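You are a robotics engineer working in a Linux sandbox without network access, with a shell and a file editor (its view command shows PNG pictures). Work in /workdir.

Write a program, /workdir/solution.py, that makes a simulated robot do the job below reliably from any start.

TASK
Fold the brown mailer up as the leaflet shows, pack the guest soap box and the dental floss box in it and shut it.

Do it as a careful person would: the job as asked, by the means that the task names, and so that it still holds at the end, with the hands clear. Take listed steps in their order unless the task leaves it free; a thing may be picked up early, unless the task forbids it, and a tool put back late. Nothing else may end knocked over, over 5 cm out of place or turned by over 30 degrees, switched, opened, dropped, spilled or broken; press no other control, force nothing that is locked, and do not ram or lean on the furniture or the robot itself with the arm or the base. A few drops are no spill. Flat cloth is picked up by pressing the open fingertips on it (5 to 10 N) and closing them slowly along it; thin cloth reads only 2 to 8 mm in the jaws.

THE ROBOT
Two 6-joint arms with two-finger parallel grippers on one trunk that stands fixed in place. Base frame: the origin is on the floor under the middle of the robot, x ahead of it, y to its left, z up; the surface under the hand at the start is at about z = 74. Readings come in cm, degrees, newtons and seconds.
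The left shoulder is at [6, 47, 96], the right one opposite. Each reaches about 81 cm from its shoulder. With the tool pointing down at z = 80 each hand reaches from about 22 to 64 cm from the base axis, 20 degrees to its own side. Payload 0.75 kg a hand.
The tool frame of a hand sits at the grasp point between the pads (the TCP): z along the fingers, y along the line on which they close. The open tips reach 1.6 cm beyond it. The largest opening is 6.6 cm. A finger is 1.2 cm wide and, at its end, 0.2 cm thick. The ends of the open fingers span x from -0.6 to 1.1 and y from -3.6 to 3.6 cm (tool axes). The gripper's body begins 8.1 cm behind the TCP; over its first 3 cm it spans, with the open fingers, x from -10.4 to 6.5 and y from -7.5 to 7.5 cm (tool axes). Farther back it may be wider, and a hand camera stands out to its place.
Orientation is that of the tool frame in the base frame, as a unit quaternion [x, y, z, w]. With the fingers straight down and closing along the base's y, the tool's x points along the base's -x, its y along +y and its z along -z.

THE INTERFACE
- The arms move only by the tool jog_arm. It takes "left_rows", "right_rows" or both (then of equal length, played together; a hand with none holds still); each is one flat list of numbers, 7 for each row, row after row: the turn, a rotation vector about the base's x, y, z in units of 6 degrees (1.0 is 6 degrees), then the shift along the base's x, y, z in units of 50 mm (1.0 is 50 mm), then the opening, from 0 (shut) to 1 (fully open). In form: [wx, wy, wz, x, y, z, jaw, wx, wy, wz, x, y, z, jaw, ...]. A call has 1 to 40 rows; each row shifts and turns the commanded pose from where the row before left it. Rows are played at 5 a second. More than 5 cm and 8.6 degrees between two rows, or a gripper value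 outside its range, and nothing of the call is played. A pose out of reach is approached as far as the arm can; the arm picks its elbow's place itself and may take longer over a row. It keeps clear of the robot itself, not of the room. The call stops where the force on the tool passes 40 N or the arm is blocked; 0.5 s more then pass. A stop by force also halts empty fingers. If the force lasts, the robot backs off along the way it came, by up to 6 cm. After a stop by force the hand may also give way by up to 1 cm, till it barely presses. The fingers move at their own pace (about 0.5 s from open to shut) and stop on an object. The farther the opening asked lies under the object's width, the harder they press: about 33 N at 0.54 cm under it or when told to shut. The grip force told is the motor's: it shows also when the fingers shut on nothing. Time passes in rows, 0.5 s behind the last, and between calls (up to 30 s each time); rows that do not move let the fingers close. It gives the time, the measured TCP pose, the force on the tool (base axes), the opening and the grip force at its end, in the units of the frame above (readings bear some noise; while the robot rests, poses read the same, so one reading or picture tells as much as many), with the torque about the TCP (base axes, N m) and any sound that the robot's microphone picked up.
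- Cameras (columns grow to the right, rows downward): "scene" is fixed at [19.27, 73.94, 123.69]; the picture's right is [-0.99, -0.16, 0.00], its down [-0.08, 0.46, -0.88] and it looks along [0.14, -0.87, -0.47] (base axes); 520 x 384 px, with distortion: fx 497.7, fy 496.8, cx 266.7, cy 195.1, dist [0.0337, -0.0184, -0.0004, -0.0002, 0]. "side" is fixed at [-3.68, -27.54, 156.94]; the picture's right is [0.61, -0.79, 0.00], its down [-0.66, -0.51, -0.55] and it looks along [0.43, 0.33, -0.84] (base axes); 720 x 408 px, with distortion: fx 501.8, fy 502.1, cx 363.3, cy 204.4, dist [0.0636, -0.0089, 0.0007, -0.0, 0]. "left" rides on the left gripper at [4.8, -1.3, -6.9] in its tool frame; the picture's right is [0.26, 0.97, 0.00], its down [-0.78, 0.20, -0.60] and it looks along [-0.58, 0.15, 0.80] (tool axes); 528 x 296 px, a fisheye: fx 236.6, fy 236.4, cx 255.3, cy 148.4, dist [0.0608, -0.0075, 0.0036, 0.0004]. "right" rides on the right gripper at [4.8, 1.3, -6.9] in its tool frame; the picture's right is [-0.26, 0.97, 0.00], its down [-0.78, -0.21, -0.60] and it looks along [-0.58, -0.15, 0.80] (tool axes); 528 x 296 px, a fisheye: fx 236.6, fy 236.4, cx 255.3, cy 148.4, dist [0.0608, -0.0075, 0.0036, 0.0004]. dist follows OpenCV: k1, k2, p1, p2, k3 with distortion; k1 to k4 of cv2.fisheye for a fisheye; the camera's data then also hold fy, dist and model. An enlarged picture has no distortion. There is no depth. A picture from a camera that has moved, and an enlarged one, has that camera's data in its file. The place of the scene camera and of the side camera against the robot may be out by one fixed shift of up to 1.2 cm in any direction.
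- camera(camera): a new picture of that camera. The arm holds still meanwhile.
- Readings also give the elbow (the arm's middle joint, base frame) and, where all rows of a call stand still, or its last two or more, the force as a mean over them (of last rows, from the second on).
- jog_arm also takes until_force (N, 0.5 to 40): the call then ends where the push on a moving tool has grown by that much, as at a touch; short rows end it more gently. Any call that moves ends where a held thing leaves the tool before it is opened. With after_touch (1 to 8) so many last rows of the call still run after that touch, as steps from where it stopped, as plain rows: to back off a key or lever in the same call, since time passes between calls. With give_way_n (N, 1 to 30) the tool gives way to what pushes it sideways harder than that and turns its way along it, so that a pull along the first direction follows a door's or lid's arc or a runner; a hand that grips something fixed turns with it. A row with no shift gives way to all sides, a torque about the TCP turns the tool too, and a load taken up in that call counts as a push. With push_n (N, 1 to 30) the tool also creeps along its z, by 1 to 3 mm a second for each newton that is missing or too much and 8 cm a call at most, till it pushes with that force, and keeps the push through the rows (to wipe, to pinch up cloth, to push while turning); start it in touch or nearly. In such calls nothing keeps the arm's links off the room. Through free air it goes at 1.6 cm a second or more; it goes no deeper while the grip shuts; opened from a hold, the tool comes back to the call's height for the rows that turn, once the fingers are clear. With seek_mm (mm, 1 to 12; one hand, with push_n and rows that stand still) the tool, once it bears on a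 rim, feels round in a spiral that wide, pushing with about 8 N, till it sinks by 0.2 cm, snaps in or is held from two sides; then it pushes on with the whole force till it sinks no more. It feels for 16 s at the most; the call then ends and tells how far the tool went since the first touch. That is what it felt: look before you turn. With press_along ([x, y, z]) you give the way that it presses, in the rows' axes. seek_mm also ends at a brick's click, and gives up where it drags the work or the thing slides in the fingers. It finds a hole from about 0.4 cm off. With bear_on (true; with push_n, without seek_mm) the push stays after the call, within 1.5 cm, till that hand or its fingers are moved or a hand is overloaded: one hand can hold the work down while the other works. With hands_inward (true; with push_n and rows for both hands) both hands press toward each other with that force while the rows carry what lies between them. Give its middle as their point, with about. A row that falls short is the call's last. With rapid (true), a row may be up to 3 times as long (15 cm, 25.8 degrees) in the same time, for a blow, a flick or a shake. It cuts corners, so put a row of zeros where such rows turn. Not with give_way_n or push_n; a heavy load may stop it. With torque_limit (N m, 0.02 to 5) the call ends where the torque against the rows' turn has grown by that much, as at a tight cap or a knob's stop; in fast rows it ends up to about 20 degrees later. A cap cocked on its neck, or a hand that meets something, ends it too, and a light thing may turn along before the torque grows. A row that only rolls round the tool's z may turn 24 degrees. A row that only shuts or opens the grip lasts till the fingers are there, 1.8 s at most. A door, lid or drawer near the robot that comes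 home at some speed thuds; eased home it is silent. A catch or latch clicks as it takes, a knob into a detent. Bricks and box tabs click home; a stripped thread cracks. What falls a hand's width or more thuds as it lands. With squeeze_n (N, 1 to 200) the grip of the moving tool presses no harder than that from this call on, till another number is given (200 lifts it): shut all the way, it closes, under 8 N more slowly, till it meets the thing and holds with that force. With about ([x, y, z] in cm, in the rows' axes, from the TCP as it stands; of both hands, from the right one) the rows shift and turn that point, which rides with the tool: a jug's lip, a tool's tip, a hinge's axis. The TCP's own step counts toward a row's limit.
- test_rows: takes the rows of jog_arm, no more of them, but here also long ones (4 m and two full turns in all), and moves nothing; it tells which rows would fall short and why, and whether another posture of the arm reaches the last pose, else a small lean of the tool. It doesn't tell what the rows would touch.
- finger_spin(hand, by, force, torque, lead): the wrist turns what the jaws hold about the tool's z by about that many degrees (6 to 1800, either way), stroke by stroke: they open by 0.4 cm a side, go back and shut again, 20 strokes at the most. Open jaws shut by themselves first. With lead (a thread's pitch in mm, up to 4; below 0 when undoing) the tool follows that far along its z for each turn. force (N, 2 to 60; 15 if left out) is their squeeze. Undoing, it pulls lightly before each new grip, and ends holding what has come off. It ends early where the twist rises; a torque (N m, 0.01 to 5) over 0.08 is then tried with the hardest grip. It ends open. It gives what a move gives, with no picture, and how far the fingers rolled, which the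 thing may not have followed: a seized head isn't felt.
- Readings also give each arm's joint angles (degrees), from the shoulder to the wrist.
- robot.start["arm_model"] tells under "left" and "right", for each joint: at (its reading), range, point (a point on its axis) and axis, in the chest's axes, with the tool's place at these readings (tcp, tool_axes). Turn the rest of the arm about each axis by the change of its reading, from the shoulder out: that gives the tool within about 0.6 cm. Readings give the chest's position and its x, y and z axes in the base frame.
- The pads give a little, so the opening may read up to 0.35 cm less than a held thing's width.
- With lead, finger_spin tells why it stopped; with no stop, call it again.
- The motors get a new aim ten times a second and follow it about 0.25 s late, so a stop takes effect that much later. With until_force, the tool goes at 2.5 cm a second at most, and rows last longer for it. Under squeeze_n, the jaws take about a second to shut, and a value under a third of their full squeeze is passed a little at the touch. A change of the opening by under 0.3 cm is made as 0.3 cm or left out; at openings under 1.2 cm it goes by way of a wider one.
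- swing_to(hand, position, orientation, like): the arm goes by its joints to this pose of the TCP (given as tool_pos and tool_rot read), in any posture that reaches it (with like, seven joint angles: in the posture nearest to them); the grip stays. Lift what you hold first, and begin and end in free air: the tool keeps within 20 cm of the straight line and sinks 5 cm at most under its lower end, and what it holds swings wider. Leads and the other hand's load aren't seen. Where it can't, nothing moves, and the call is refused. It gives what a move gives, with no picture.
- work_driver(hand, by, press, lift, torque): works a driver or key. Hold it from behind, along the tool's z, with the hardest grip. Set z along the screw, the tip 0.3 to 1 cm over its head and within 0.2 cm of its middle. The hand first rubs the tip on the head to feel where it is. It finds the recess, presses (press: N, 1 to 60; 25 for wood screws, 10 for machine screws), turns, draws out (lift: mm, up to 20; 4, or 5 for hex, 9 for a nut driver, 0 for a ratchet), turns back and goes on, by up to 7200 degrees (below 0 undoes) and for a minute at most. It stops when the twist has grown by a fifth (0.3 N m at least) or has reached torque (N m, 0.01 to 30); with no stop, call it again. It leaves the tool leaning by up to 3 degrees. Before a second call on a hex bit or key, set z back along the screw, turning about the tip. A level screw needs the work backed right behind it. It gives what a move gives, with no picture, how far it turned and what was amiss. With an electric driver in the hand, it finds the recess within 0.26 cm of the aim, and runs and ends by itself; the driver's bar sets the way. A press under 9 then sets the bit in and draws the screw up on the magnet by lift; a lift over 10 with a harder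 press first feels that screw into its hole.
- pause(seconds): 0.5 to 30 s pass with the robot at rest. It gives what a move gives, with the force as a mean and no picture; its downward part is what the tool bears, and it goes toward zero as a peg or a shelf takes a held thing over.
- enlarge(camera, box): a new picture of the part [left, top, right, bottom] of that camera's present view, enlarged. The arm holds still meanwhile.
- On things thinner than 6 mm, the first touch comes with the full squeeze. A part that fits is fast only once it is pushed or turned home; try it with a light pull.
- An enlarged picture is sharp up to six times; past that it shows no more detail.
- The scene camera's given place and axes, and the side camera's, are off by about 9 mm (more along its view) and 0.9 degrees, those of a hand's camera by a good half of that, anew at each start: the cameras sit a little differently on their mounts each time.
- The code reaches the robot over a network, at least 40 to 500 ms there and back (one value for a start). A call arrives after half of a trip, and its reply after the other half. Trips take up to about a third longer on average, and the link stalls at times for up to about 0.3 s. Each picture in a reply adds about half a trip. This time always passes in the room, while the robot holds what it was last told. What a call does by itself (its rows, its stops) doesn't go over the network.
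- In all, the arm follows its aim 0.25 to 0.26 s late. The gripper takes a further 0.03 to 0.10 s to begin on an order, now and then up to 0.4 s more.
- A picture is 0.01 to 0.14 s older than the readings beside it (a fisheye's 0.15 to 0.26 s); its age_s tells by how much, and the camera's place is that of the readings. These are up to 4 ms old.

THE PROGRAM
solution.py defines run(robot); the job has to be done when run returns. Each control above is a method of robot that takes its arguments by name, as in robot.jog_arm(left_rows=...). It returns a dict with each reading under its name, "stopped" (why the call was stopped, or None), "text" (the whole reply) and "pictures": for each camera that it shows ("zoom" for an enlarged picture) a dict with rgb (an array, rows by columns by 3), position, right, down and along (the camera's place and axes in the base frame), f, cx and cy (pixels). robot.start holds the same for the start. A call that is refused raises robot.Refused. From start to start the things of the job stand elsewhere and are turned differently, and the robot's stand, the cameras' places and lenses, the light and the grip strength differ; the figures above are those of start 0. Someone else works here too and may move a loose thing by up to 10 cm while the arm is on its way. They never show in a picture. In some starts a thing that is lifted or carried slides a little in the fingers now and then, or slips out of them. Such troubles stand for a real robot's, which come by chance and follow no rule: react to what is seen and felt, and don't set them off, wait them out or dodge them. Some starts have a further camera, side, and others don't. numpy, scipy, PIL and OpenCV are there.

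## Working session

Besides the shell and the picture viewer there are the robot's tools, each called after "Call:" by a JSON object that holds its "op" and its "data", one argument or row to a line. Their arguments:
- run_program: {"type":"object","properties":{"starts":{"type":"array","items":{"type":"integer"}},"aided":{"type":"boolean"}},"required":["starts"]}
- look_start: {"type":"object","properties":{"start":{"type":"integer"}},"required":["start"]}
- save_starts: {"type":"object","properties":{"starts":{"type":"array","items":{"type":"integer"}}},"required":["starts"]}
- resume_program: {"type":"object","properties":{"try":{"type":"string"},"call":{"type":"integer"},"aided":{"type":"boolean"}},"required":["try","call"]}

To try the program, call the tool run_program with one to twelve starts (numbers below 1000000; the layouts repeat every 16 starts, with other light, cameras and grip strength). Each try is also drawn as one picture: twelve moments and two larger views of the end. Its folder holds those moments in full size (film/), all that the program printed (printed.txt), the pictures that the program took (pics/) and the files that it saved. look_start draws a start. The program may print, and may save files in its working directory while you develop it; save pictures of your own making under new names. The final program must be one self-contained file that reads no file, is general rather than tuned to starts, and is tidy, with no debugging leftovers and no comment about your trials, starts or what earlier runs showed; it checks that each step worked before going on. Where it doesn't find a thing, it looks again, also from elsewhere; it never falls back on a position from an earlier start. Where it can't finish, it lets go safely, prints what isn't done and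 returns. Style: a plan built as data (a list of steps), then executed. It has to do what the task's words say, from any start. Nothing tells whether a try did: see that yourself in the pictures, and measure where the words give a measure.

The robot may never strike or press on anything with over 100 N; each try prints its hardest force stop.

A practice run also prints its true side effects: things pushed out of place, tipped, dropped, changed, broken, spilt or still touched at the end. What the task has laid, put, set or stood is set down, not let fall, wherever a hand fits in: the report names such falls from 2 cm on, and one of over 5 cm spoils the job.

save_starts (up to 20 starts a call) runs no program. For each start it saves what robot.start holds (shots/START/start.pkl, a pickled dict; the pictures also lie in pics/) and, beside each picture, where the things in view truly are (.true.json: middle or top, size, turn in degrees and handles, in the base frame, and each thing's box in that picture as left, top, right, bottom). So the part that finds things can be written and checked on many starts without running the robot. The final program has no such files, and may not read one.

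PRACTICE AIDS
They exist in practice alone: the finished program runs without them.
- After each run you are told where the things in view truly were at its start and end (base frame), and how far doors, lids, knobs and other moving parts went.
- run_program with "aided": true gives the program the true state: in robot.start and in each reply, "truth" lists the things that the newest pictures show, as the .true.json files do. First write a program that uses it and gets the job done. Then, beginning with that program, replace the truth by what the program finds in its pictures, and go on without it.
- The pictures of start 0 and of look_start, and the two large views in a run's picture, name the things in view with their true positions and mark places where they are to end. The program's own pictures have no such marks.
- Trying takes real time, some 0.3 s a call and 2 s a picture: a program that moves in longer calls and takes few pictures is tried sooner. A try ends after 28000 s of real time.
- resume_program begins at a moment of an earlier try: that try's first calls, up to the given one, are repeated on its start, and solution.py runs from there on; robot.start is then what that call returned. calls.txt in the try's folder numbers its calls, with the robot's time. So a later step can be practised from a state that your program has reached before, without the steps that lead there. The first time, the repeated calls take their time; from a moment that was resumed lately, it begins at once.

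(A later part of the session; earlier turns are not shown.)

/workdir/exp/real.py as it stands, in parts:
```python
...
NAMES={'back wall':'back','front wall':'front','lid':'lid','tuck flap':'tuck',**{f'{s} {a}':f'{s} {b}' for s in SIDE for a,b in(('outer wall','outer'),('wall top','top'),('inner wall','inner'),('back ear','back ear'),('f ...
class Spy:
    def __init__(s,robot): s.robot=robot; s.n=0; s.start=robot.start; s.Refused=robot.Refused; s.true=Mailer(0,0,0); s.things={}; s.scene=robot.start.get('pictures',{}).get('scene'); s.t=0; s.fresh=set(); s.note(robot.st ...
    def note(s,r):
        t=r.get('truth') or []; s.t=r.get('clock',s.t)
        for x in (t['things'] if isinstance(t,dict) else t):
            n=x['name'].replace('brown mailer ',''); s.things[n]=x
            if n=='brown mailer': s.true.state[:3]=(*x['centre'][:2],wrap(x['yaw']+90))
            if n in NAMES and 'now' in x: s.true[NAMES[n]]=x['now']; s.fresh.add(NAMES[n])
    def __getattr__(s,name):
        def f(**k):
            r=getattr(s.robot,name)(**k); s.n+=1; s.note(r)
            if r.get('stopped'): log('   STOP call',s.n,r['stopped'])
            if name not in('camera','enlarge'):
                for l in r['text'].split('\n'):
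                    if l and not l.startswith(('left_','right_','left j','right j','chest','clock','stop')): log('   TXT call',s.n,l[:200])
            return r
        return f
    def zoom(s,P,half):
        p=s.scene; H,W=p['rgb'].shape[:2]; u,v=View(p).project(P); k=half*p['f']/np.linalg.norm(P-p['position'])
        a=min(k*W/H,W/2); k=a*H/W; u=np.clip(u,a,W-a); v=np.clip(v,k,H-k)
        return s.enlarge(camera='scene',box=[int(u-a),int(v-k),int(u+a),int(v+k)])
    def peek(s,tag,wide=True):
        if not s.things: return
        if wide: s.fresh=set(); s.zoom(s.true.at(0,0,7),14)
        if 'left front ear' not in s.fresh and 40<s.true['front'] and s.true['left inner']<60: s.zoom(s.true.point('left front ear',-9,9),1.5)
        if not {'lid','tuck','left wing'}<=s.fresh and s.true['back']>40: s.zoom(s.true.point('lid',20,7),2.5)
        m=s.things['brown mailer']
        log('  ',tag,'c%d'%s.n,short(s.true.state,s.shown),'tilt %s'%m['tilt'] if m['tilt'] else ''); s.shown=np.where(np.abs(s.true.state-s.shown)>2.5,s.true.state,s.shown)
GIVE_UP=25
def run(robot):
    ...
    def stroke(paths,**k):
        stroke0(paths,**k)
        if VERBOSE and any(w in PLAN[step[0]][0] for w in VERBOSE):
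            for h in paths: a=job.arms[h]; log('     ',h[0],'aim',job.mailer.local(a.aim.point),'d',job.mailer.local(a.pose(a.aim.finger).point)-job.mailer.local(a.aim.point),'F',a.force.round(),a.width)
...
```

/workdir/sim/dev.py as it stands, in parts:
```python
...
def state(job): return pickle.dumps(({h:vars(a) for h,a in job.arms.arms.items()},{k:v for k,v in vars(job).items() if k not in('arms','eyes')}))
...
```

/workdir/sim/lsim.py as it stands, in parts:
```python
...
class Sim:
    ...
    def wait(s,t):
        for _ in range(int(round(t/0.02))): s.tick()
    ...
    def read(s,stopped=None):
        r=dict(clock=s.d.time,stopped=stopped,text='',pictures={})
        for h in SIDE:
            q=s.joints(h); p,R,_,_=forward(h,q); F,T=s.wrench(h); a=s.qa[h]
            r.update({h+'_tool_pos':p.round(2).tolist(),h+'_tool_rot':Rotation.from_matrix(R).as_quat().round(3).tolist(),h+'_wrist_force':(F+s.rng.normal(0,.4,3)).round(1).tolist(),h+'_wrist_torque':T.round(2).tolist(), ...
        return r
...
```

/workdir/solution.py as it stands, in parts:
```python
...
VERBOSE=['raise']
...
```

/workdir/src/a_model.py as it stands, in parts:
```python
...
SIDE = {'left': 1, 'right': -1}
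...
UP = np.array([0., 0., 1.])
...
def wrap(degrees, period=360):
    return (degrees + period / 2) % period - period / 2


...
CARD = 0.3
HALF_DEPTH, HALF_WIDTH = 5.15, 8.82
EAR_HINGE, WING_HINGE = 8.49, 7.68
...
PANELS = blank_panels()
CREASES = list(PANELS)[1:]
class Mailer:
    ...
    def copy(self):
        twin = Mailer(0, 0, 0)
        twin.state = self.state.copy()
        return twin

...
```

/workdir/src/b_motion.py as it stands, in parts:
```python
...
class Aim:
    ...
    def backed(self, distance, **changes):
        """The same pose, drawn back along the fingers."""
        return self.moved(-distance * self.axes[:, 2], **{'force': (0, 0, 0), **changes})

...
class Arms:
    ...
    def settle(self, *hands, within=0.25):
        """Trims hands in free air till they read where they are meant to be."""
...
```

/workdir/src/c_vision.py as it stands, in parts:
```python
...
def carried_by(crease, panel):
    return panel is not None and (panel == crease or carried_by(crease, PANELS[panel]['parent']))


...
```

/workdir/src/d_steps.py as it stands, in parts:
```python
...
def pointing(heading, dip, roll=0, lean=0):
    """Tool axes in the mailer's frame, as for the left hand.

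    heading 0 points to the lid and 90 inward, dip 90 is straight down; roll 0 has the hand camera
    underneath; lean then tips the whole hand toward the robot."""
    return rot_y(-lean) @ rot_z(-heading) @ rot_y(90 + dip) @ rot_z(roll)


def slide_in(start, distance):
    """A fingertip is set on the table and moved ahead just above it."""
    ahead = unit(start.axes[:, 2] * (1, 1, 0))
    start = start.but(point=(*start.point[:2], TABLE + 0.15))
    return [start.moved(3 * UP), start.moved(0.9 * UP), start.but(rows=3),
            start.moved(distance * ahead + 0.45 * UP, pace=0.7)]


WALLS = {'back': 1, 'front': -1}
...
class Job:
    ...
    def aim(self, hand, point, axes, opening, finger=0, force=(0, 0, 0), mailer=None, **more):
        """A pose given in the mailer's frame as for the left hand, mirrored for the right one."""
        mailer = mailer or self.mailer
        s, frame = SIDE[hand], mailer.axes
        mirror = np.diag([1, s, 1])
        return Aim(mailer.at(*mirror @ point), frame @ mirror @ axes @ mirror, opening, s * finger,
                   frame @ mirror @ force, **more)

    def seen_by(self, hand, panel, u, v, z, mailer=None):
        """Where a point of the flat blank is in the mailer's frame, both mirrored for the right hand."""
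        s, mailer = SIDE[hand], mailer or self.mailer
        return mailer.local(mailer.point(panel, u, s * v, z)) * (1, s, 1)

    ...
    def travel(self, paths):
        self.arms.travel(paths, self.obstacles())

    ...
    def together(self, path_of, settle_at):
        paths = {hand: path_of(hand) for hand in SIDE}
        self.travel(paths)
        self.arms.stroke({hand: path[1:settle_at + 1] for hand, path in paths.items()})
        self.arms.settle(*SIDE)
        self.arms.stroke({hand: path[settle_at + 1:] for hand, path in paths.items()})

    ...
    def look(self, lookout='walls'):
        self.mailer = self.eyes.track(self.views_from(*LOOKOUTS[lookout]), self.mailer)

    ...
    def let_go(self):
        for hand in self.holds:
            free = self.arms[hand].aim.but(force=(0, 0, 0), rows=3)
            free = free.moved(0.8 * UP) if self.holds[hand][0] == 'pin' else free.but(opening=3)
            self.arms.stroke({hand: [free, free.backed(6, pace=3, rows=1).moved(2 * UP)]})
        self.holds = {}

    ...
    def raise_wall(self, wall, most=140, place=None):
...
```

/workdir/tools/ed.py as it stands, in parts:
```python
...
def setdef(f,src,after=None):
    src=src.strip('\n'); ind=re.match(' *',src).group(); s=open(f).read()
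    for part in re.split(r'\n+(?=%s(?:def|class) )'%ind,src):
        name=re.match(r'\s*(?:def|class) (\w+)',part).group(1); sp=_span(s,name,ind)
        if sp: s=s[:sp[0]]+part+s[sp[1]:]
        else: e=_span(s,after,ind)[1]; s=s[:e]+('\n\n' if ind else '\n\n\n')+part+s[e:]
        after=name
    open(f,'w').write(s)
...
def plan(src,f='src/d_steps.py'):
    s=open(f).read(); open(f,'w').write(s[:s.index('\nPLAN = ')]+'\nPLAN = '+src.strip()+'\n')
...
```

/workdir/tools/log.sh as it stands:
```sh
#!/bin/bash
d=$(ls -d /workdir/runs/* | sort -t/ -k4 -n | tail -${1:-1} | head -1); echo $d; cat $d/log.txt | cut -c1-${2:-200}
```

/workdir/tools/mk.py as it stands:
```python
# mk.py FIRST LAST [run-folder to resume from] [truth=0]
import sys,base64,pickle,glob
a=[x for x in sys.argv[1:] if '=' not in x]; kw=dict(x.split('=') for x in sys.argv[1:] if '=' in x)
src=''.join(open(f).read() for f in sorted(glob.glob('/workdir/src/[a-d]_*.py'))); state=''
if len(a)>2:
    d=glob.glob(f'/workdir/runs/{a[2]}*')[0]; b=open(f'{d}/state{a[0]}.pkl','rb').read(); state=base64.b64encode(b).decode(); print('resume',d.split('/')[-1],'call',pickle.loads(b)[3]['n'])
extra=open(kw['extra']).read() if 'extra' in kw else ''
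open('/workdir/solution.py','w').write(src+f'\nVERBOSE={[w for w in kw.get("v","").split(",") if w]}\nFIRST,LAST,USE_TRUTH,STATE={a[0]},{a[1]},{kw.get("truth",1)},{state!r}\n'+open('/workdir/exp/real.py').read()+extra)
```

View /workdir/view/a.png

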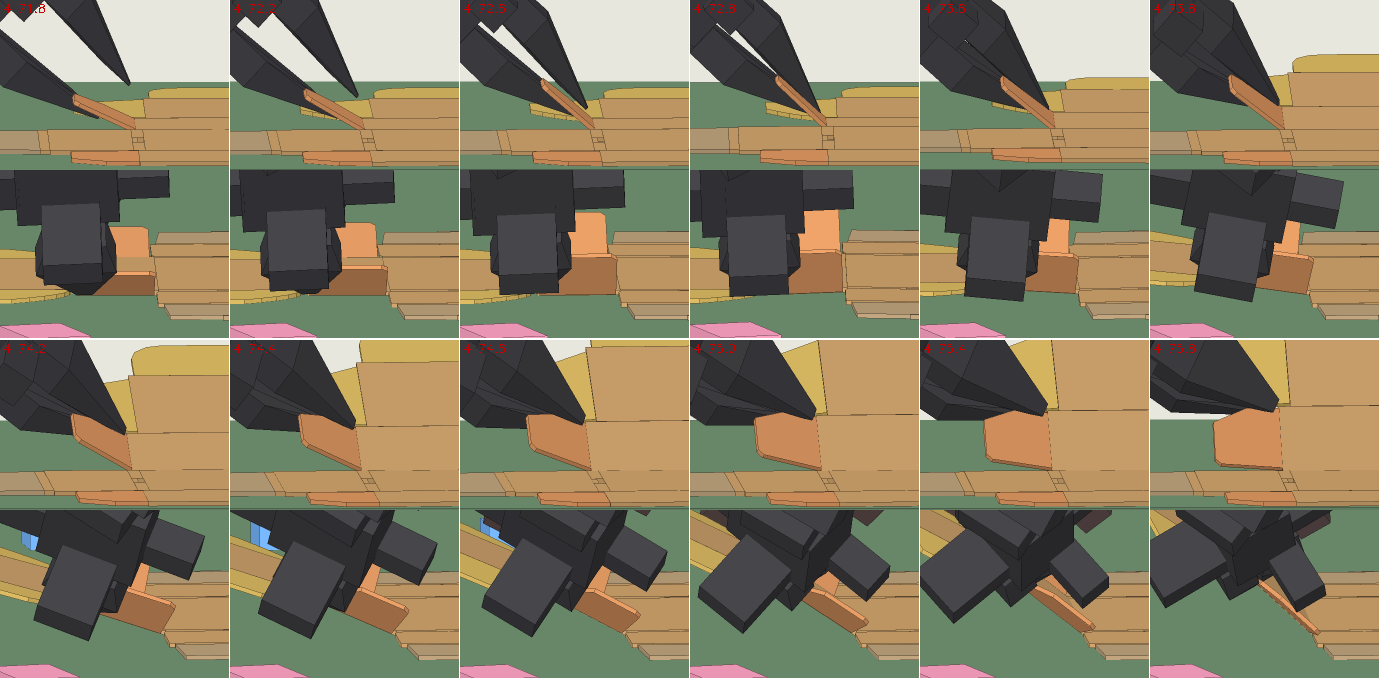

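```bash
cd /workdir && export OMP_NUM_THREADS=1 && tools/e <<'EOF'
setdef(D,'''    def raise_wall(self, wall):
        self.let_go()
        self.look()
        s, start, shape = WALLS[wall], max(self.mailer[wall], 0), self.mailer.copy()
        dip, most, bends = (8, 68, (43, 43)) if start < 22 else (30, 104, (28, -8)) if start < 46 else (46, 140, (8, -8))

        def at(hand, angle, opening=0, finger=0, down=0, **more):
            ear = f'{hand} {wall} ear'
            shape[wall], shape[ear] = angle, np.interp(angle, (35, 90), bends)
            point = self.seen_by(hand, ear, s * (HALF_DEPTH + 2.9), EAR_HINGE + 1.8, CARD / 2, shape)
            axes = pointing(90 - s * shape[ear], dip, 0, s * (angle - 90))
            return self.aim(hand, point, axes, opening, finger, -down * UP, **more)

        def approach(hand):
            if start < 12:
                return slide_in(at(hand, 0, 3.6, s).backed(5.9), 2.4)
            return [at(hand, start, 5).backed(distance) for distance in (8, 5, 2.5, 0)]

        self.together(lambda hand: approach(hand) + [at(hand, start, rows=6), at(hand, start, rows=2)]
                      + [at(hand, angle, down=angle / 30) for angle in np.linspace(start, most, 7)[1:]], 1)
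        self.arms.wait(9)
        rest = 0.62 * most - 6
        self.arms.stroke({hand: [at(hand, angle, down=2) for angle in np.linspace(most, rest, 4)[1:]]
                          + [at(hand, rest, 4, rows=3), at(hand, rest, 4).backed(6, pace=2.5)] for hand in SIDE})
        self.mailer = shape
''')
plan('''[('survey',), ('drag', 33, -2, 0), ('flick_ear', 'left', 'back'), ('flick_ear', 'right', 'back'),
        ('raise_wall', 'back'), ('raise_wall', 'back'), ('drag', 40.5, 0, 0),
        ('flick_ear', 'left', 'front'), ('flick_ear', 'right', 'front'),
        ('raise_wall', 'front'), ('raise_wall', 'front'), ('raise_wall', 'front'), ('raise_wall', 'back'),
        ('fold_ear', 'right', 'front'), ('fold_ear', 'right', 'back'), ('fold_ear', 'left', 'front'), ('fold_ear', 'left', 'back'),
        ('flick_side', 'left'), ('roll_side', 'left', 'clamp', 'front'), ('flick_side', 'right'), ('roll_side', 'right', 'clamp', 'front')]''')
EOF
python3 sim/dev.py 4 12 film=24 view=110,20 half=22 W=230 H=170 | cut -c1-300
```

```text
4 ('raise_wall', 'back') t=90 M 32.0 -1.7 -0 | back=34 lbe=25 rbe=22
     max  back=69 lbe=44 rbe=44 |     back/Lf 3N@60; bottom/Lf 22N@60; Rf/world 5N@73; R back ear/Rf 87N@73; L back ear/Lf 112N@74
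5 ('raise_wall', 'back') t=118 M 32.2 -0.8 0 | back=59
     max  back=104 lbe=28 rbe=29 |     R back ear/Rf 77N@101; L back ear/Lf 82N@101
6 ('drag', 40.5, 0, 0) t=128 M 40.5 0.1 -1 | back=58
     max   |     L outer/Lf 9N@124; R outer/Rf 8N@124
7 ('flick_ear', 'left', 'front') t=156 M 40.6 0.3 -1 | back=58 lfe=18
     max  lfe=40 |     front/Rf 31N@134; bottom/Rf 10N@134; Lf/world 21N@147; L front ear/Lf 15N@148
8 ('flick_ear', 'right', 'front') t=187 M 40.4 0.0 -0 | back=58 lfe=17 rfe=20
     max  rfe=43 |     front/Rf 18N@156; bottom/Rf 4N@156; bottom/Lf 11N@169; front/Lf 28N@169; Rf/world 46N@178; R front ear/Rf 15N@179
9 ('raise_wall', 'front') t=217 M 39.3 -0.4 -2 | front=36 back=58 lfe=22 rfe=24
     max  front=68 lfe=44 rfe=48 |     bottom/Lf 5N@187; front/Lf 18N@187; platform/R_hand 42N@196; L_hand/platform 17N@197; L front ear/Lf 73N@201; R front ear/Rf 56N@201; R inner/R_hand 20N@209; front/Rf 33N@210
10 ('raise_wall', 'front') t=246 M 39.4 -1.6 -2 | front=60 back=58
     max  front=104 lfe=26 rfe=26 |     L front ear/Lf 91N@229; R front ear/Rf 107N@229
11 ('raise_wall', 'front') t=275 M 39.8 -1.6 -1 | front=82 back=57 lfe=-3 rfe=-6
     max  front=138 |     L front ear/Lf 67N@257; R front ear/Rf 76N@257; front/Lf 55N@261
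12 ('raise_wall', 'back') t=302 M 40.2 -0.1 -3 | front=83 back=82 rbe=-5 rfe=-5
     max  back=138 lw=8 |     L back ear/Lf 72N@284; R back ear/Rf 89N@284; L wing/Lf 20N@287
```

View /workdir/view/a.png

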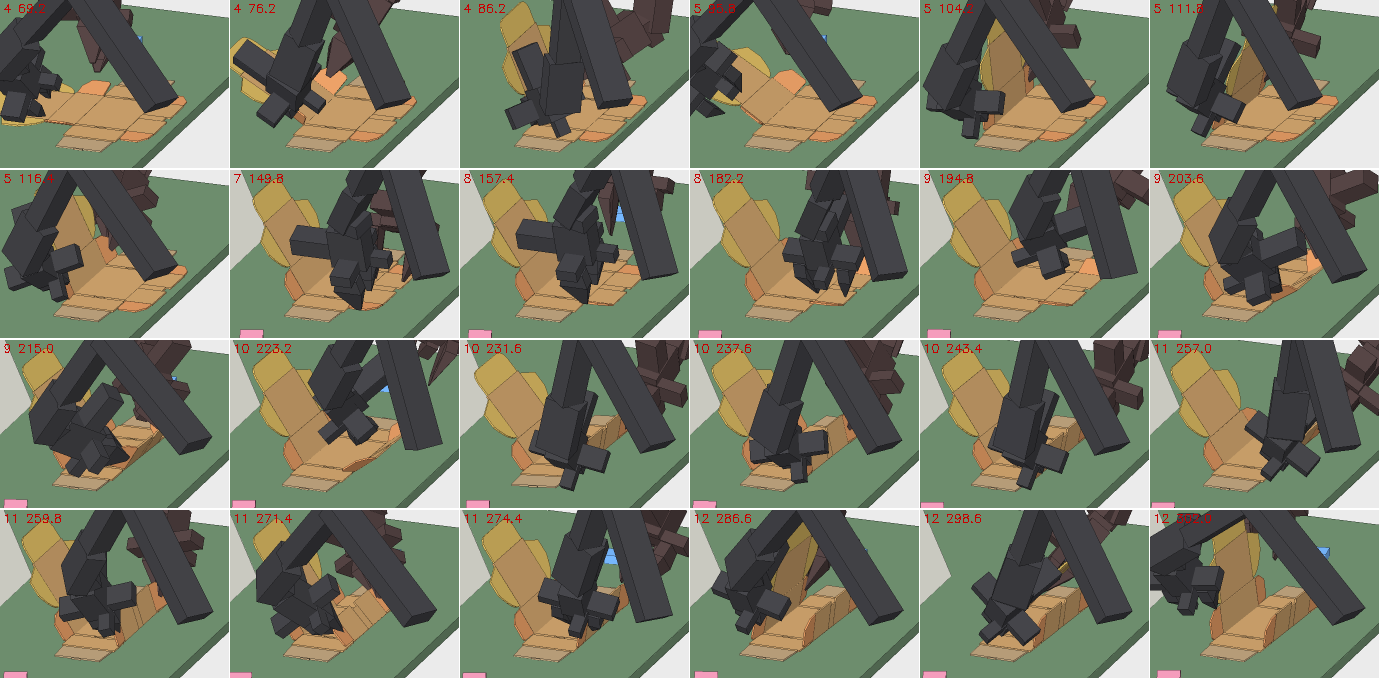

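```bash
cd /workdir && export OMP_NUM_THREADS=1 && tools/e <<'EOF'
sub(D,"(8, 68, (43, 43))","(3, 62, (43, 43))")
sub(D,"('drag', 40.5, 0, 0)","('drag', 42, 0, 0)")
sub(D,"s * (HALF_DEPTH + 2.9)","s * (HALF_DEPTH + 3)")
EOF
python3 tools/mk.py 2 12 019_start1/; ls runs/019_start1
```

```text
calls.txt
film
film.png
log.txt
pics
printed.txt
solution.py
state1.pkl
state2.pkl
state3.pkl
state4.pkl
views.pklTraceback (most recent call last):
  File "/workdir/tools/mk.py", line 6, in <module>
    d=glob.glob(f'/workdir/runs/{a[2]}*')[0]; b=open(f'{d}/state{a[0]}.pkl','rb').read(); state=base64.b64encode(b).decode(); print('resume',d.split('/')[-1],'call',pickle.loads(b)[3]['n'])
                                                ~~~~^^^^^^^^^^^^^^^^^^^^^^^^^^^^^
NotADirectoryError: [Errno 20] Not a directory: '/workdir/runs/019_start1/state1.pkl/state2.pkl'
```

```bash
cd /workdir && python3 tools/mk.py 0 12
```

```text
(no output)
```

Call:
{"op": "run_program", "data": {
  "starts": [1,12],
  "aided": true
}}

```text
start 1: the program ran to its end; ended at 347 s after 193 calls; force stops 0; side effects: none; picture: runs/037_start1/film.png
truly, at the start (base frame, cm): brown mailer middle [32.8, 1.0, 74.1], turned -114.0 degrees; guest soap box middle [45.9, 35.8, 74.9], turned 141.0 degrees; brown mailer inside top [33.2, 0.8, 74.3], turned -114.0 degrees; dental floss box middle [29.4, -27.3, 74.8], turned 27.0 degrees; brown mailer left front ear middle [30.0, 14.0, 74.1], turned to -0.0 degrees (shut 90.0, open 0.0); brown mailer left outer wall middle [37.7, 11.7, 74.1], turned to -0.0 degrees (shut 90.0, open 0.0); brown mailer right wall top middle [26.6, -12.7, 74.1], turned to -0.0 degrees (shut 90.0, open 0.0); brown mailer left wall top middle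 [39.0, 14.6, 74.1], turned to -0.0 degrees (shut 90.0, open 0.0); brown mailer right inner wall middle [25.3, -15.5, 74.1], turned to -0.0 degrees (shut 90.0, open 0.0); brown mailer right outer wall middle [27.9, -9.7, 74.1], turned to -0.0 degrees (shut 90.0, open 0.0); brown mailer left inner wall middle [40.3, 17.5, 74.1], turned to -0.0 degrees (shut 90.0, open 0.0); brown mailer right front ear middle [21.1, -5.5, 74.1], turned to -0.0 degrees (shut 90.0, open 0.0); brown mailer right back ear middle [35.5, -12.1, 74.1], turned to 0.0 degrees (shut 90.0, open 0.0); brown mailer front wall middle [25.5, 4.3, 74.1], turned to 0.0 degrees (shut 90.0, open 0.0); brown mailer left back ear middle [44.4, 7.5, 74.1], turned to 0.0 degrees (shut 90.0, open 0.0); brown mailer right lid wing middle [43.3, -14.6, 74.1], turned to 0.0 degrees (shut 90.0, open 0.0)
truly, at the end (base frame, cm): brown mailer middle [40.6, 0.7, 74.1], turned -93.0 degrees; guest soap box middle [45.9, 35.8, 74.9], turned 141.0 degrees; brown mailer inside top [41.0, 0.7, 74.3], turned -93.0 degrees; dental floss box middle [29.4, -27.3, 74.8], turned 27.0 degrees; brown mailer right lid wing middle [47.1, -9.5, 84.8], turned to 0.2 degrees (shut 90.0, open 0.0); brown mailer left lid wing middle [48.0, 10.1, 84.8], turned to 1.3 degrees (shut 90.0, open 0.0); brown mailer right back ear middle [45.8, -10.3, 76.9], turned to -1.6 degrees (shut 90.0, open 0.0); brown mailer left back ear middle [46.8, 11.1, 76.9], turned to -0.8 degrees (shut 90.0, open 0.0); brown mailer right wall top middle [39.9, -14.3, 74.2], turned to 0.2 degrees (shut 90.0, open 0.0); brown mailer right inner wall middle [39.8, -17.4, 74.3], turned to 0.1 degrees (shut 90.0, open 0.0); brown mailer left wall top middle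 [41.4, 15.6, 74.2], turned to 0.5 degrees (shut 90.0, open 0.0); brown mailer left inner wall middle [41.5, 18.8, 74.3], turned to 0.4 degrees (shut 90.0, open 0.0); brown mailer right outer wall middle [40.1, -11.1, 74.2], turned to 0.7 degrees (shut 90.0, open 0.0); brown mailer left outer wall middle [41.2, 12.4, 74.2], turned to 0.4 degrees (shut 90.0, open 0.0); brown mailer right front ear middle [34.6, -9.8, 76.9], turned to -0.8 degrees (shut 90.0, open 0.0); brown mailer left front ear middle [35.7, 11.7, 76.9], turned to 1.0 degrees (shut 90.0, open 0.0)
truly, parts that move: brown mailer left front ear turns from 90 (shut) to 0 (open) degrees: -0 at the start, -8.1 to 41.8 on the way, 1 at the end; brown mailer left outer wall turns from 90 (shut) to 0 (open) degrees: -0 at the start, -0 to 0.7 on the way, 0.4 at the end; brown mailer right wall top turns from 90 (shut) to 0 (open) degrees: -0 at the start, -0 to 0.2 on the way, 0.2 at the end; brown mailer left wall top turns from 90 (shut) to 0 (open) degrees: -0 at the start, -0 to 0.6 on the way, 0.5 at the end; brown mailer right inner wall turns from 90 (shut) to 0 (open) degrees: -0 at the start, -0 to 0.1 on the way, 0.1 at the end; brown mailer right outer wall turns from 90 (shut) to 0 (open) degrees: -0 at the start, -0 to 1 on the way, 0.7 at the end; brown mailer left inner wall turns from 90 (shut) to 0 (open) degrees: -0 at the start, -0 to 0.5 on the way, 0.4 at the end; brown mailer right front ear turns from 90 (shut) to 0 (open) degrees: -0 at the start, -8.2 to 38 on the way, -0.8 at the end

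start 12: the program ran to its end; ended at 137 s after 87 calls; force stops 0; side effects: none; picture: runs/037_start12/film.png
truly, at the start (base frame, cm): brown mailer middle [34.1, -6.1, 74.1], turned -87.0 degrees; guest soap box middle [43.4, 26.5, 74.9], turned -142.0 degrees; brown mailer inside top [34.5, -6.0, 74.3], turned -87.0 degrees; dental floss box middle [46.2, -27.0, 74.8], turned 13.0 degrees; brown mailer right outer wall middle [34.7, -17.8, 74.1], turned to -0.0 degrees (shut 90.0, open 0.0); brown mailer right back ear middle [42.6, -16.3, 74.1], turned to 0.0 degrees (shut 90.0, open 0.0); brown mailer right wall top middle [34.9, -21.0, 74.1], turned to -0.0 degrees (shut 90.0, open 0.0); brown mailer right inner wall middle [35.1, -24.2, 74.1], turned to -0.0 degrees (shut 90.0, open 0.0); brown mailer right front ear middle [26.8, -17.2, 74.1], turned to -0.0 degrees (shut 90.0, open 0.0); brown mailer back wall middle [42.1, -5.6, 74.1], turned to -0.0 degrees (shut 90.0, open 0.0); brown mailer right lid wing middle [50.6, -14.9, 74.1], turned to 0.0 degrees (shut 90.0, open 0.0); brown mailer left wall top middle [33.2, 8.9, 74.1], turned to -0.0 degrees (shut 90.0, open 0.0); brown mailer left outer wall middle [33.4, 5.7, 74.1], turned to -0.0 degrees (shut 90.0, open 0.0); brown mailer left inner wall middle [33.0, 12.0, 74.1], turned to -0.0 degrees (shut 90.0, open 0.0); brown mailer left back ear middle [41.4, 5.1, 74.1], turned to 0.0 degrees (shut 90.0, open 0.0); brown mailer front wall middle [26.1, -6.5, 74.1], turned to 0.0 degrees (shut 90.0, open 0.0)
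truly, at the end (base frame, cm): brown mailer middle [32.9, -3.0, 74.1], turned -89.0 degrees; guest soap box middle [43.4, 26.5, 74.9], turned -142.0 degrees; brown mailer inside top [33.3, -3.0, 74.3], turned -89.0 degrees; dental floss box middle [46.2, -27.0, 74.8], turned 13.0 degrees; brown mailer left inner wall middle [32.6, 15.1, 74.3], turned to 0.1 degrees (shut 90.0, open 0.0); brown mailer right inner wall middle [33.2, -21.2, 74.2], turned to 0.0 degrees (shut 90.0, open 0.0); brown mailer right wall top middle [33.2, -18.0, 74.2], turned to 0.0 degrees (shut 90.0, open 0.0); brown mailer left wall top middle [32.7, 12.0, 74.2], turned to 0.2 degrees (shut 90.0, open 0.0); brown mailer right outer wall middle [33.1, -14.8, 74.2], turned to 0.2 degrees (shut 90.0, open 0.0); brown mailer left outer wall middle [32.7, 8.7, 74.2], turned to 0.5 degrees (shut 90.0, open 0.0); brown mailer right back ear middle [40.3, -13.5, 76.2], turned to 22.4 degrees (shut 90.0, open 0.0); brown mailer left back ear middle [39.9, 7.7, 76.2], turned to 22.3 degrees (shut 90.0, open 0.0); brown mailer right front ear middle [25.2, -13.9, 74.2], turned to 0.0 degrees (shut 90.0, open 0.0); brown mailer left front ear middle [24.9, 7.6, 74.2], turned to 1.3 degrees (shut 90.0, open 0.0); brown mailer right lid wing middle [47.7, -12.6, 79.4], turned to 0.1 degrees (shut 90.0, open 0.0); brown mailer left lid wing middle [47.4, 7.0, 79.4], turned to 1.3 degrees (shut 90.0, open 0.0)
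truly, parts that move: brown mailer right outer wall turns from 90 (shut) to 0 (open) degrees: -0 at the start, -0 to 0.2 on the way, 0.2 at the end; brown mailer right back ear turns from 90 (shut) to 0 (open) degrees: 0 at the start, 0 to 42.6 on the way, 22.4 at the end; brown mailer right wall top turns from 90 (shut) to 0 (open) degrees: -0 at the start, -0 to -0 on the way, 0 at the end; brown mailer right inner wall turns from 90 (shut) to 0 (open) degrees: -0 at the start, -0 to -0 on the way, 0 at the end; brown mailer right front ear turns from 90 (shut) to 0 (open) degrees: -0 at the start, -0 to -0 on the way, 0 at the end; brown mailer back wall turns from 90 (shut) to 0 (open) degrees: -0 at the start, -0 to 57.8 on the way, 57.8 at the end; brown mailer right lid wing turns from 90 (shut) to 0 (open) degrees: 0 at the start, 0 to 0.1 on the way, 0.1 at the end; brown mailer left wall top turns from 90 (shut) to 0 (open) degrees: -0 at the start, -0 to 0.2 on the way, 0.2 at the end
```

```bash
cd /workdir && tools/log.sh 1 200 | grep -v "err M.*| $"; tools/log.sh 2 200| grep -v "err M.*| $"
```

```text
/workdir/runs/037_start12
0 ('survey',) t=0 call 0
   cal [35. -6.  4.] [33.97 -6.55  2.42] [34.1 -6.1  3. ] (np.float64(0.91),)
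[[ 1.02  0.08 -0.3  -0.4  -1.95 -1.02  0.74 -0.02  0.07  0.13  0.36  0.09]
 [-1.53 -0.29  0.21  1.36  1.95 -1.89  0.72  0.68 -0.27 -0.34  0.11 -0.27]]
1 ('drag', 33, -2, 0) t=32 call 31
   look c35 M 34.1 -6.1 3.0 |  
2 ('flick_ear', 'left', 'back') t=45 call 38
   look c47 M 33.3 -2.3 2.0 |  
3 ('flick_ear', 'right', 'back') t=70 call 53
   look c62 M 33.4 -2.3 2.0 | lbe=13 
4 ('raise_wall', 'back') t=98 call 68
   look c73 M 33.4 -2.3 2.0 | rbe=15 
   wait c80 M 33.2 -3.1 1.0 | back=58 lbe=42 rbe=43 
5 ('raise_wall', 'back') t=132 call 82
   look c87 M 32.9 -3.0 1.0 | lbe=22 rbe=22 
guess M 33.4 -2.8 1.3 | back=32 lbe=43 rbe=43
  File "solution.py", line 1095, in track
    if spy.things and np.abs(guess.state-spy.true.state)[3:].max()>GIVE_UP: log('guess',short(guess.state)); raise Failed('not as expected')
<run_path>.Failed: not as expected

/workdir/runs/037_start1
0 ('survey',) t=0 call 0
   cal [ 33.   2. -24.] [ 32.67   1.17 -24.9 ] [ 32.8   1.  -24. ] (np.float64(0.8869902912621359),)
[[ 1.58 -0.11  0.25 -4.03 -0.6   3.67 -0.01 -0.27 -0.3  -0.45 -0.32 -0.37]
 [-0.97  0.01 -0.23  1.78  1.58  0.7  -0.08 -0.15 -0.37  0.11 -0.15  0.09]]
1 ('drag', 33, -2, 0) t=28 call 31
   look c35 M 32.8 1.0 -24.0 |  
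2 ('flick_ear', 'left', 'back') t=41 call 38
   look c46 M 32.9 -1.4 -4.0 |  
3 ('flick_ear', 'right', 'back') t=63 call 52
   look c62 M 32.9 -1.5 -4.0 | lbe=12 
4 ('raise_wall', 'back') t=90 call 67
   look c72 M 32.9 -1.4 -4.0 | rbe=19 
   wait c79 M 32.7 -2.2 -6.0 | back=59 lbe=42 rbe=42 
5 ('raise_wall', 'back') t=121 call 81
   look c85 M 31.8 -1.8 -8.0 | back=30 lbe=22 rbe=22 
   wait c92 M 31.6 -1.6 -9.0 | back=103 lbe=-7 rbe=-9 
6 ('drag', 42, 0, 0) t=151 call 94
   look c99 M 31.7 -1.6 -9.0 | back=56 lbe=5 rbe=3 
7 ('flick_ear', 'left', 'front') t=163 call 102
   look c112 M 40.6 -0.3 -2.0 | back=52 
8 ('flick_ear', 'right', 'front') t=187 call 119
   look c130 M 40.6 -0.3 -1.0 | lfe=26 
9 ('raise_wall', 'front') t=218 call 135
   look c141 M 40.6 -0.2 -2.0 | rfe=18 
   wait c148 M 41.0 0.1 -3.0 | front=61 lfe=42 rfe=38 
10 ('raise_wall', 'front') t=255 call 150
   look c155 M 41.0 0.3 -3.0 | front=33 lfe=26 rfe=19 
   wait c162 M 40.8 0.5 -3.0 | front=103 lfe=-8 rfe=-7 tilt 1
11 ('raise_wall', 'front') t=286 call 164
   look c169 M 40.7 0.6 -3.0 | front=60 lfe=8 rfe=5 
   wait c175 M 40.9 0.7 -3.0 | front=139 lfe=-8 rfe=-8 
12 ('raise_wall', 'back') t=317 call 177
   look c182 M 40.7 0.7 -3.0 | front=82 lfe=1 rfe=-1 
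   wait c189 M 40.4 0.8 -3.0 | lbe=-8 rbe=-8 
   end c193 M 40.6 0.7 -3.0 | lbe=-1 rbe=-2 
```

```bash
cd /workdir && export OMP_NUM_THREADS=1 && python3 - <<'EOF'
p='exp/real.py'; s=open(p).read()
old=s[s.index("        for x in (t['things']"):s.index("    def __getattr__")]
new='''        seen={}
        for x in (t['things'] if isinstance(t,dict) else t):
            n=x['name'].replace('brown mailer ',''); s.things[n]=x
            if n=='brown mailer': s.true.state[:3]=(*x['centre'][:2],wrap(x['yaw']+90))
            if n in NAMES and 'now' in x: s.true[NAMES[n]]=x['now']; s.fresh.add(NAMES[n]); seen[NAMES[n]]=x['centre']
        lost=[c for c in CREASES if c not in seen and any(carried_by(c,n) for n in seen)]
        if lost and r.get('pictures'):
            was=np.array([s.true[c] for c in lost])
            def res(a):
                for c,v in zip(lost,a): s.true[c]=v
                return np.concatenate([s.true.point(n,*CENTRE[n])-c for n,c in seen.items()]+[(a-was)*0.004])
            if np.abs(res(was)).max()>0.35: res(least_squares(res,was).x)
'''
s=s.replace(old,new).replace("class Spy:","CENTRE={n:(lambda m:(m['m10']/m['m00'],m['m01']/m['m00']))(cv2.moments(p['outline'].astype(np.float32))) for n,p in PANELS.items()}\nclass Spy:")
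open(p,'w').write(s)
EOF
python3 sim/dev.py 13 16 init=back=81,front=81,x=40.6 film=18 view=130,35 half=15 W=230 H=190| cut -c1-300
```

```text
13 ('fold_ear', 'right', 'front') t=33 M 40.1 -0.2 0 | front=80 back=81 rfe=84
     max  front=93 rfe=140 |     bottom/Lf 22N@13; R front ear/Rf 3N@19; front/Rf 7N@22; front/Lf 3N@22
14 ('fold_ear', 'right', 'back') t=53 M 40.1 -0.1 0 | front=81 back=80 rbe=83 rfe=83
     max  back=88 rbe=137 |     bottom/Lf 18N@33; R back ear/Rf 4N@39; R wing/Rf 0N@43; back/Rf 3N@43
15 ('fold_ear', 'left', 'front') t=86 M 40.3 0.1 -1 | front=80 back=81 lfe=83 rbe=81 rfe=83
     max  front=92 lfe=138 |     bottom/Lf 18N@53; bottom/Rf 27N@66; L front ear/Lf 3N@73; front/Lf 7N@76; front/Rf 5N@76
16 ('fold_ear', 'left', 'back') t=107 M 40.3 0.1 -1 | front=81 back=80 lbe=84 lfe=82 rbe=81 rfe=83
     max  lbe=140 |     bottom/Rf 19N@86; L back ear/Lf 5N@93; L wing/Lf 1N@97; back/Lf 3N@97
```

View /workdir/view/a.png

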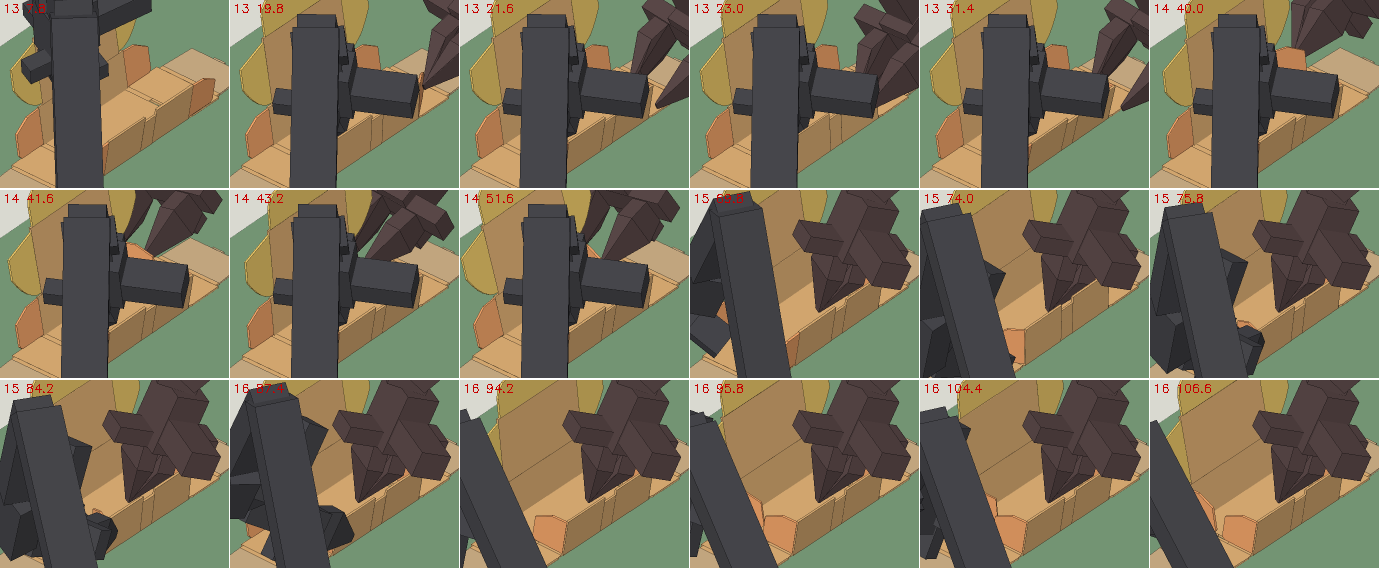

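```bash
cd /workdir && export OMP_NUM_THREADS=1 && tools/e <<'EOF'
sub(D,"WALLS = {'back': 1, 'front': -1}\n","WALLS = {'back': 1, 'front': -1}\nINSIDE_PIN = ('pin', (0.3, 2.5), (90, 70, 60, 12))\n")
sub(D,"'pin', (0.3, 2.5), (90, 70, 60, 12), 0, 20)","*INSIDE_PIN)")
sub(D,"'pin', (0.2, 3), (90, 60), 5.5)","*INSIDE_PIN)")
sub(D,"(-2.6, 20.85), 90, 5.55","(0.1, 21), 90, 5.7")
plan('''[('survey',), ('drag', 33, -2, 0), ('flick_ear', 'left', 'back'), ('flick_ear', 'right', 'back'),
        ('raise_wall', 'back'), ('raise_wall', 'back'), ('drag', 42, 0, 0),
        ('flick_ear', 'left', 'front'), ('flick_ear', 'right', 'front'),
        ('raise_wall', 'front'), ('raise_wall', 'front'), ('raise_wall', 'front'), ('raise_wall', 'back'),
        ('fold_ear', 'right', 'front'), ('fold_ear', 'right', 'back'), ('flick_side', 'right'),
        ('fold_ear', 'left', 'front'), ('fold_ear', 'left', 'back'), ('flick_side', 'left'),
        ('roll_side', 'left', 'clamp', 'front'), ('roll_side', 'right', 'clamp', 'front')]''')
EOF
python3 sim/dev.py 13 20 init=back=81,front=81,x=40.6 | cut -c1-300 | tail -12; python3 tools/mk.py 13 19 037_start1/../037_start1 2>&1 | tail -1
```

```text
15 ('flick_side', 'right') t=71 M 40.0 0.0 -0 | front=81 back=81 rbe=82 rfe=83 ro=9
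     max  ro=28 |     bottom/Lf 32N@53; Rf/world 28N@62; R inner/Rf 13N@62
16 ('fold_ear', 'left', 'front') t=103 M 40.3 0.4 -1 | front=80 back=81 lfe=84 rbe=81 rfe=83 ro=6 rt=-3 ri=-3
     max  front=92 lfe=140 |     bottom/Lf 26N@71; bottom/Rf 30N@82; L front ear/Lf 5N@89; front/Lf 9N@93
17 ('fold_ear', 'left', 'back') t=123 M 40.3 0.4 -1 | front=81 back=80 lbe=83 lfe=83 rbe=81 rfe=83 ro=7 rt=-3 ri=-3
     max  lbe=138 |     bottom/Rf 24N@103; L back ear/Lf 4N@110; L wing/Lf 1N@114; back/Lf 2N@114
18 ('flick_side', 'left') t=141 M 40.2 0.2 -1 | front=81 back=81 lbe=82 lfe=83 lo=10 rbe=81 rfe=83 ro=8 rt=-3 ri=-3
     max  lo=29 |     bottom/Rf 36N@123; Lf/world 15N@132; L inner/Lf 15N@134
19 ('roll_side', 'left', 'clamp', 'front') t=179 M 39.0 -2.6 -1 | front=74 back=80 lbe=83 lfe=84 lo=57 lt=16 li=3 rbe=81 rfe=83 ro=8 rt=-3 ri=-3
     max  lbe=111 lfe=109 lo=94 lt=32 |     bottom/Rf 23N@141; front/Rf 95N@153; L inner/Lf 5N@164; L outer/Lf 11N@168; L top/Lf 8N@170; L inner/L_hand 18N@170
20 ('roll_side', 'right', 'clamp', 'front') t=217 M 42.8 1.1 -12 | front=81 back=81 lbe=82 lfe=83 lo=51 lt=12 rbe=81 rfe=83 ro=7 rt=-3 ri=-3
     max  ro=16 |     L inner/Lf 0N@179; front/Rf 5N@179; front/Lf 1N@187; R inner/Rf 1N@201
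FileNotFoundError: [Errno 2] No such file or directory: '/workdir/runs/037_start1/../037_start12/state13.pkl'
```

```bash
cd /workdir && sed -i "s|d=glob.glob(f'/workdir/runs/{a\[2\]}\*')\[0\]|d=sorted(glob.glob(f'/workdir/runs/{a[2]}*'))[0]|" tools/mk.py && python3 tools/mk.py 13 18 037_start1 && sed -i 's/^GIVE_UP=25/GIVE_UP=45/' exp/real.py solution.py
```

```text
resume 037_start1 call 191
```

Call:
{"op": "resume_program", "data": {
  "try": "037_start1",
  "call": 191,
  "aided": true
}}

```text
start 1: the program ran to its end; ended at 382 s after 22 calls; force stops 0; side effects: order box is still touched; picture: runs/038_start1/film.png
truly, at the start (base frame, cm): brown mailer middle [32.8, 1.0, 74.1], turned -114.0 degrees; guest soap box middle [45.9, 35.8, 74.9], turned 141.0 degrees; brown mailer inside top [33.2, 0.8, 74.3], turned -114.0 degrees; dental floss box middle [29.4, -27.3, 74.8], turned 27.0 degrees; brown mailer left front ear middle [30.0, 14.0, 74.1], turned to -0.0 degrees (shut 90.0, open 0.0); brown mailer left outer wall middle [37.7, 11.7, 74.1], turned to -0.0 degrees (shut 90.0, open 0.0); brown mailer right wall top middle [26.6, -12.7, 74.1], turned to -0.0 degrees (shut 90.0, open 0.0); brown mailer left wall top middle [39.0, 14.6, 74.1], turned to -0.0 degrees (shut 90.0, open 0.0); brown mailer right inner wall middle [25.3, -15.5, 74.1], turned to -0.0 degrees (shut 90.0, open 0.0); brown mailer right outer wall middle [27.9, -9.7, 74.1], turned to -0.0 degrees (shut 90.0, open 0.0); brown mailer left inner wall middle [40.3, 17.5, 74.1], turned to -0.0 degrees (shut 90.0, open 0.0); brown mailer right front ear middle [21.1, -5.5, 74.1], turned to -0.0 degrees (shut 90.0, open 0.0); brown mailer right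 back ear middle [35.5, -12.1, 74.1], turned to 0.0 degrees (shut 90.0, open 0.0); brown mailer front wall middle [25.5, 4.3, 74.1], turned to 0.0 degrees (shut 90.0, open 0.0); brown mailer left back ear middle [44.4, 7.5, 74.1], turned to 0.0 degrees (shut 90.0, open 0.0); brown mailer right lid wing middle [43.3, -14.6, 74.1], turned to 0.0 degrees (shut 90.0, open 0.0)
truly, at the end (base frame, cm): brown mailer middle [42.5, 1.2, 74.1], turned -81.0 degrees; guest soap box middle [45.9, 35.8, 74.9], turned 141.0 degrees; brown mailer inside top [42.9, 1.3, 74.3], turned -81.0 degrees; dental floss box middle [29.4, -27.3, 74.8], turned 27.0 degrees; brown mailer front wall middle [37.0, 0.3, 77.0], turned to 82.2 degrees (shut 90.0, open 0.0); brown mailer back wall middle [48.2, 2.2, 77.0], turned to 77.8 degrees (shut 90.0, open 0.0); brown mailer left outer wall middle [40.6, 12.8, 74.2], turned to 0.2 degrees (shut 90.0, open 0.0); brown mailer left front ear middle [35.3, 10.9, 76.9], turned to 1.0 degrees (shut 90.0, open 0.0); brown mailer left back ear middle [46.4, 12.8, 76.8], turned to -0.8 degrees (shut 90.0, open 0.0); brown mailer left wall top middle [40.1, 16.0, 74.2], turned to 0.5 degrees (shut 90.0, open 0.0); brown mailer lid middle [49.8, 2.4, 84.7], turned to -0.1 degrees (shut 90.0, open 0.0); brown mailer left lid wing middle [48.2, 12.1, 84.7], turned to 1.3 degrees (shut 90.0, open 0.0); brown mailer right front ear middle [39.4, -10.1, 77.0], turned to 17.0 degrees (shut 90.0, open 0.0); brown mailer right outer wall middle [44.4, -10.4, 74.1], turned to -0.0 degrees (shut 90.0, open 0.0); brown mailer left inner wall middle [39.6, 19.1, 74.2], turned to 0.4 degrees (shut 90.0, open 0.0); brown mailer right back ear middle [49.9, -8.4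, 76.8], turned to -1.5 degrees (shut 90.0, open 0.0)
truly, parts that move: brown mailer left front ear turns from 90 (shut) to 0 (open) degrees: -0 at the start, -8.1 to 41.8 on the way, 1 at the end; brown mailer left outer wall turns from 90 (shut) to 0 (open) degrees: -0 at the start, -0 to 0.7 on the way, 0.2 at the end; brown mailer right wall top turns from 90 (shut) to 0 (open) degrees: -0 at the start, -0 to 0.2 on the way, 0.2 at the end; brown mailer left wall top turns from 90 (shut) to 0 (open) degrees: -0 at the start, -0 to 0.6 on the way, 0.5 at the end; brown mailer right inner wall turns from 90 (shut) to 0 (open) degrees: -0 at the start, -0 to 0.1 on the way, 0.1 at the end; brown mailer right outer wall turns from 90 (shut) to 0 (open) degrees: -0 at the start, -0 to 1 on the way, -0 at the end; brown mailer left inner wall turns from 90 (shut) to 0 (open) degrees: -0 at the start, -0 to 0.5 on the way, 0.4 at the end; brown mailer right front ear turns from 90 (shut) to 0 (open) degrees: -0 at the start, -8.2 to 38 on the way, 17 at the end
```

```bash
cd /workdir && tools/log.sh 1 200 | grep -v "err M.*| $"
```

```text
/workdir/runs/038_start1
13 ('fold_ear', 'right', 'front') t=347 call 192
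   look c201 M 40.7 0.7 -3.0 | front=82 back=80 
   wait c206 M 42.4 1.2 8.0 | front=98 rfe=17 
14 ('fold_ear', 'right', 'back') t=378 call 208
   look c213 M 42.5 1.2 9.0 | front=82 
guess M 40.6 0.7 -3.1 | front=82 back=80 rfe=78
  File "solution.py", line 1106, in track
    if spy.things and np.abs(guess.state-spy.true.state)[3:].max()>GIVE_UP: log('guess',short(guess.state)); raise Failed('not as expected')
<run_path>.Failed: not as expected
```

```bash
cd /workdir && cat >> exp/real.py <<'EOF'

def slow_follow(self, hand, path, settle_at=None, **options):
    self.travel({hand: path})
    if settle_at is not None:
        if settle_at: self.arms.stroke({hand: path[1:settle_at + 1]})
        self.arms.settle(hand)
    rest = path[(settle_at or 0) + 1:]
    if len(rest)<5: return self.arms.stroke({hand: rest}, **options) if rest else None
    for a in rest:
        self.arms.stroke({hand: [a]}, **options); self.arms.robot.peek('x')
        if 'cam' in VERBOSE: self.arms.robot.camera(camera=hand)
if 'slow' in VERBOSE: Job.follow=slow_follow
EOF
python3 tools/mk.py 13 13 037_start1 v=fold,slow,cam
```

```text
resume 037_start1 call 191
```

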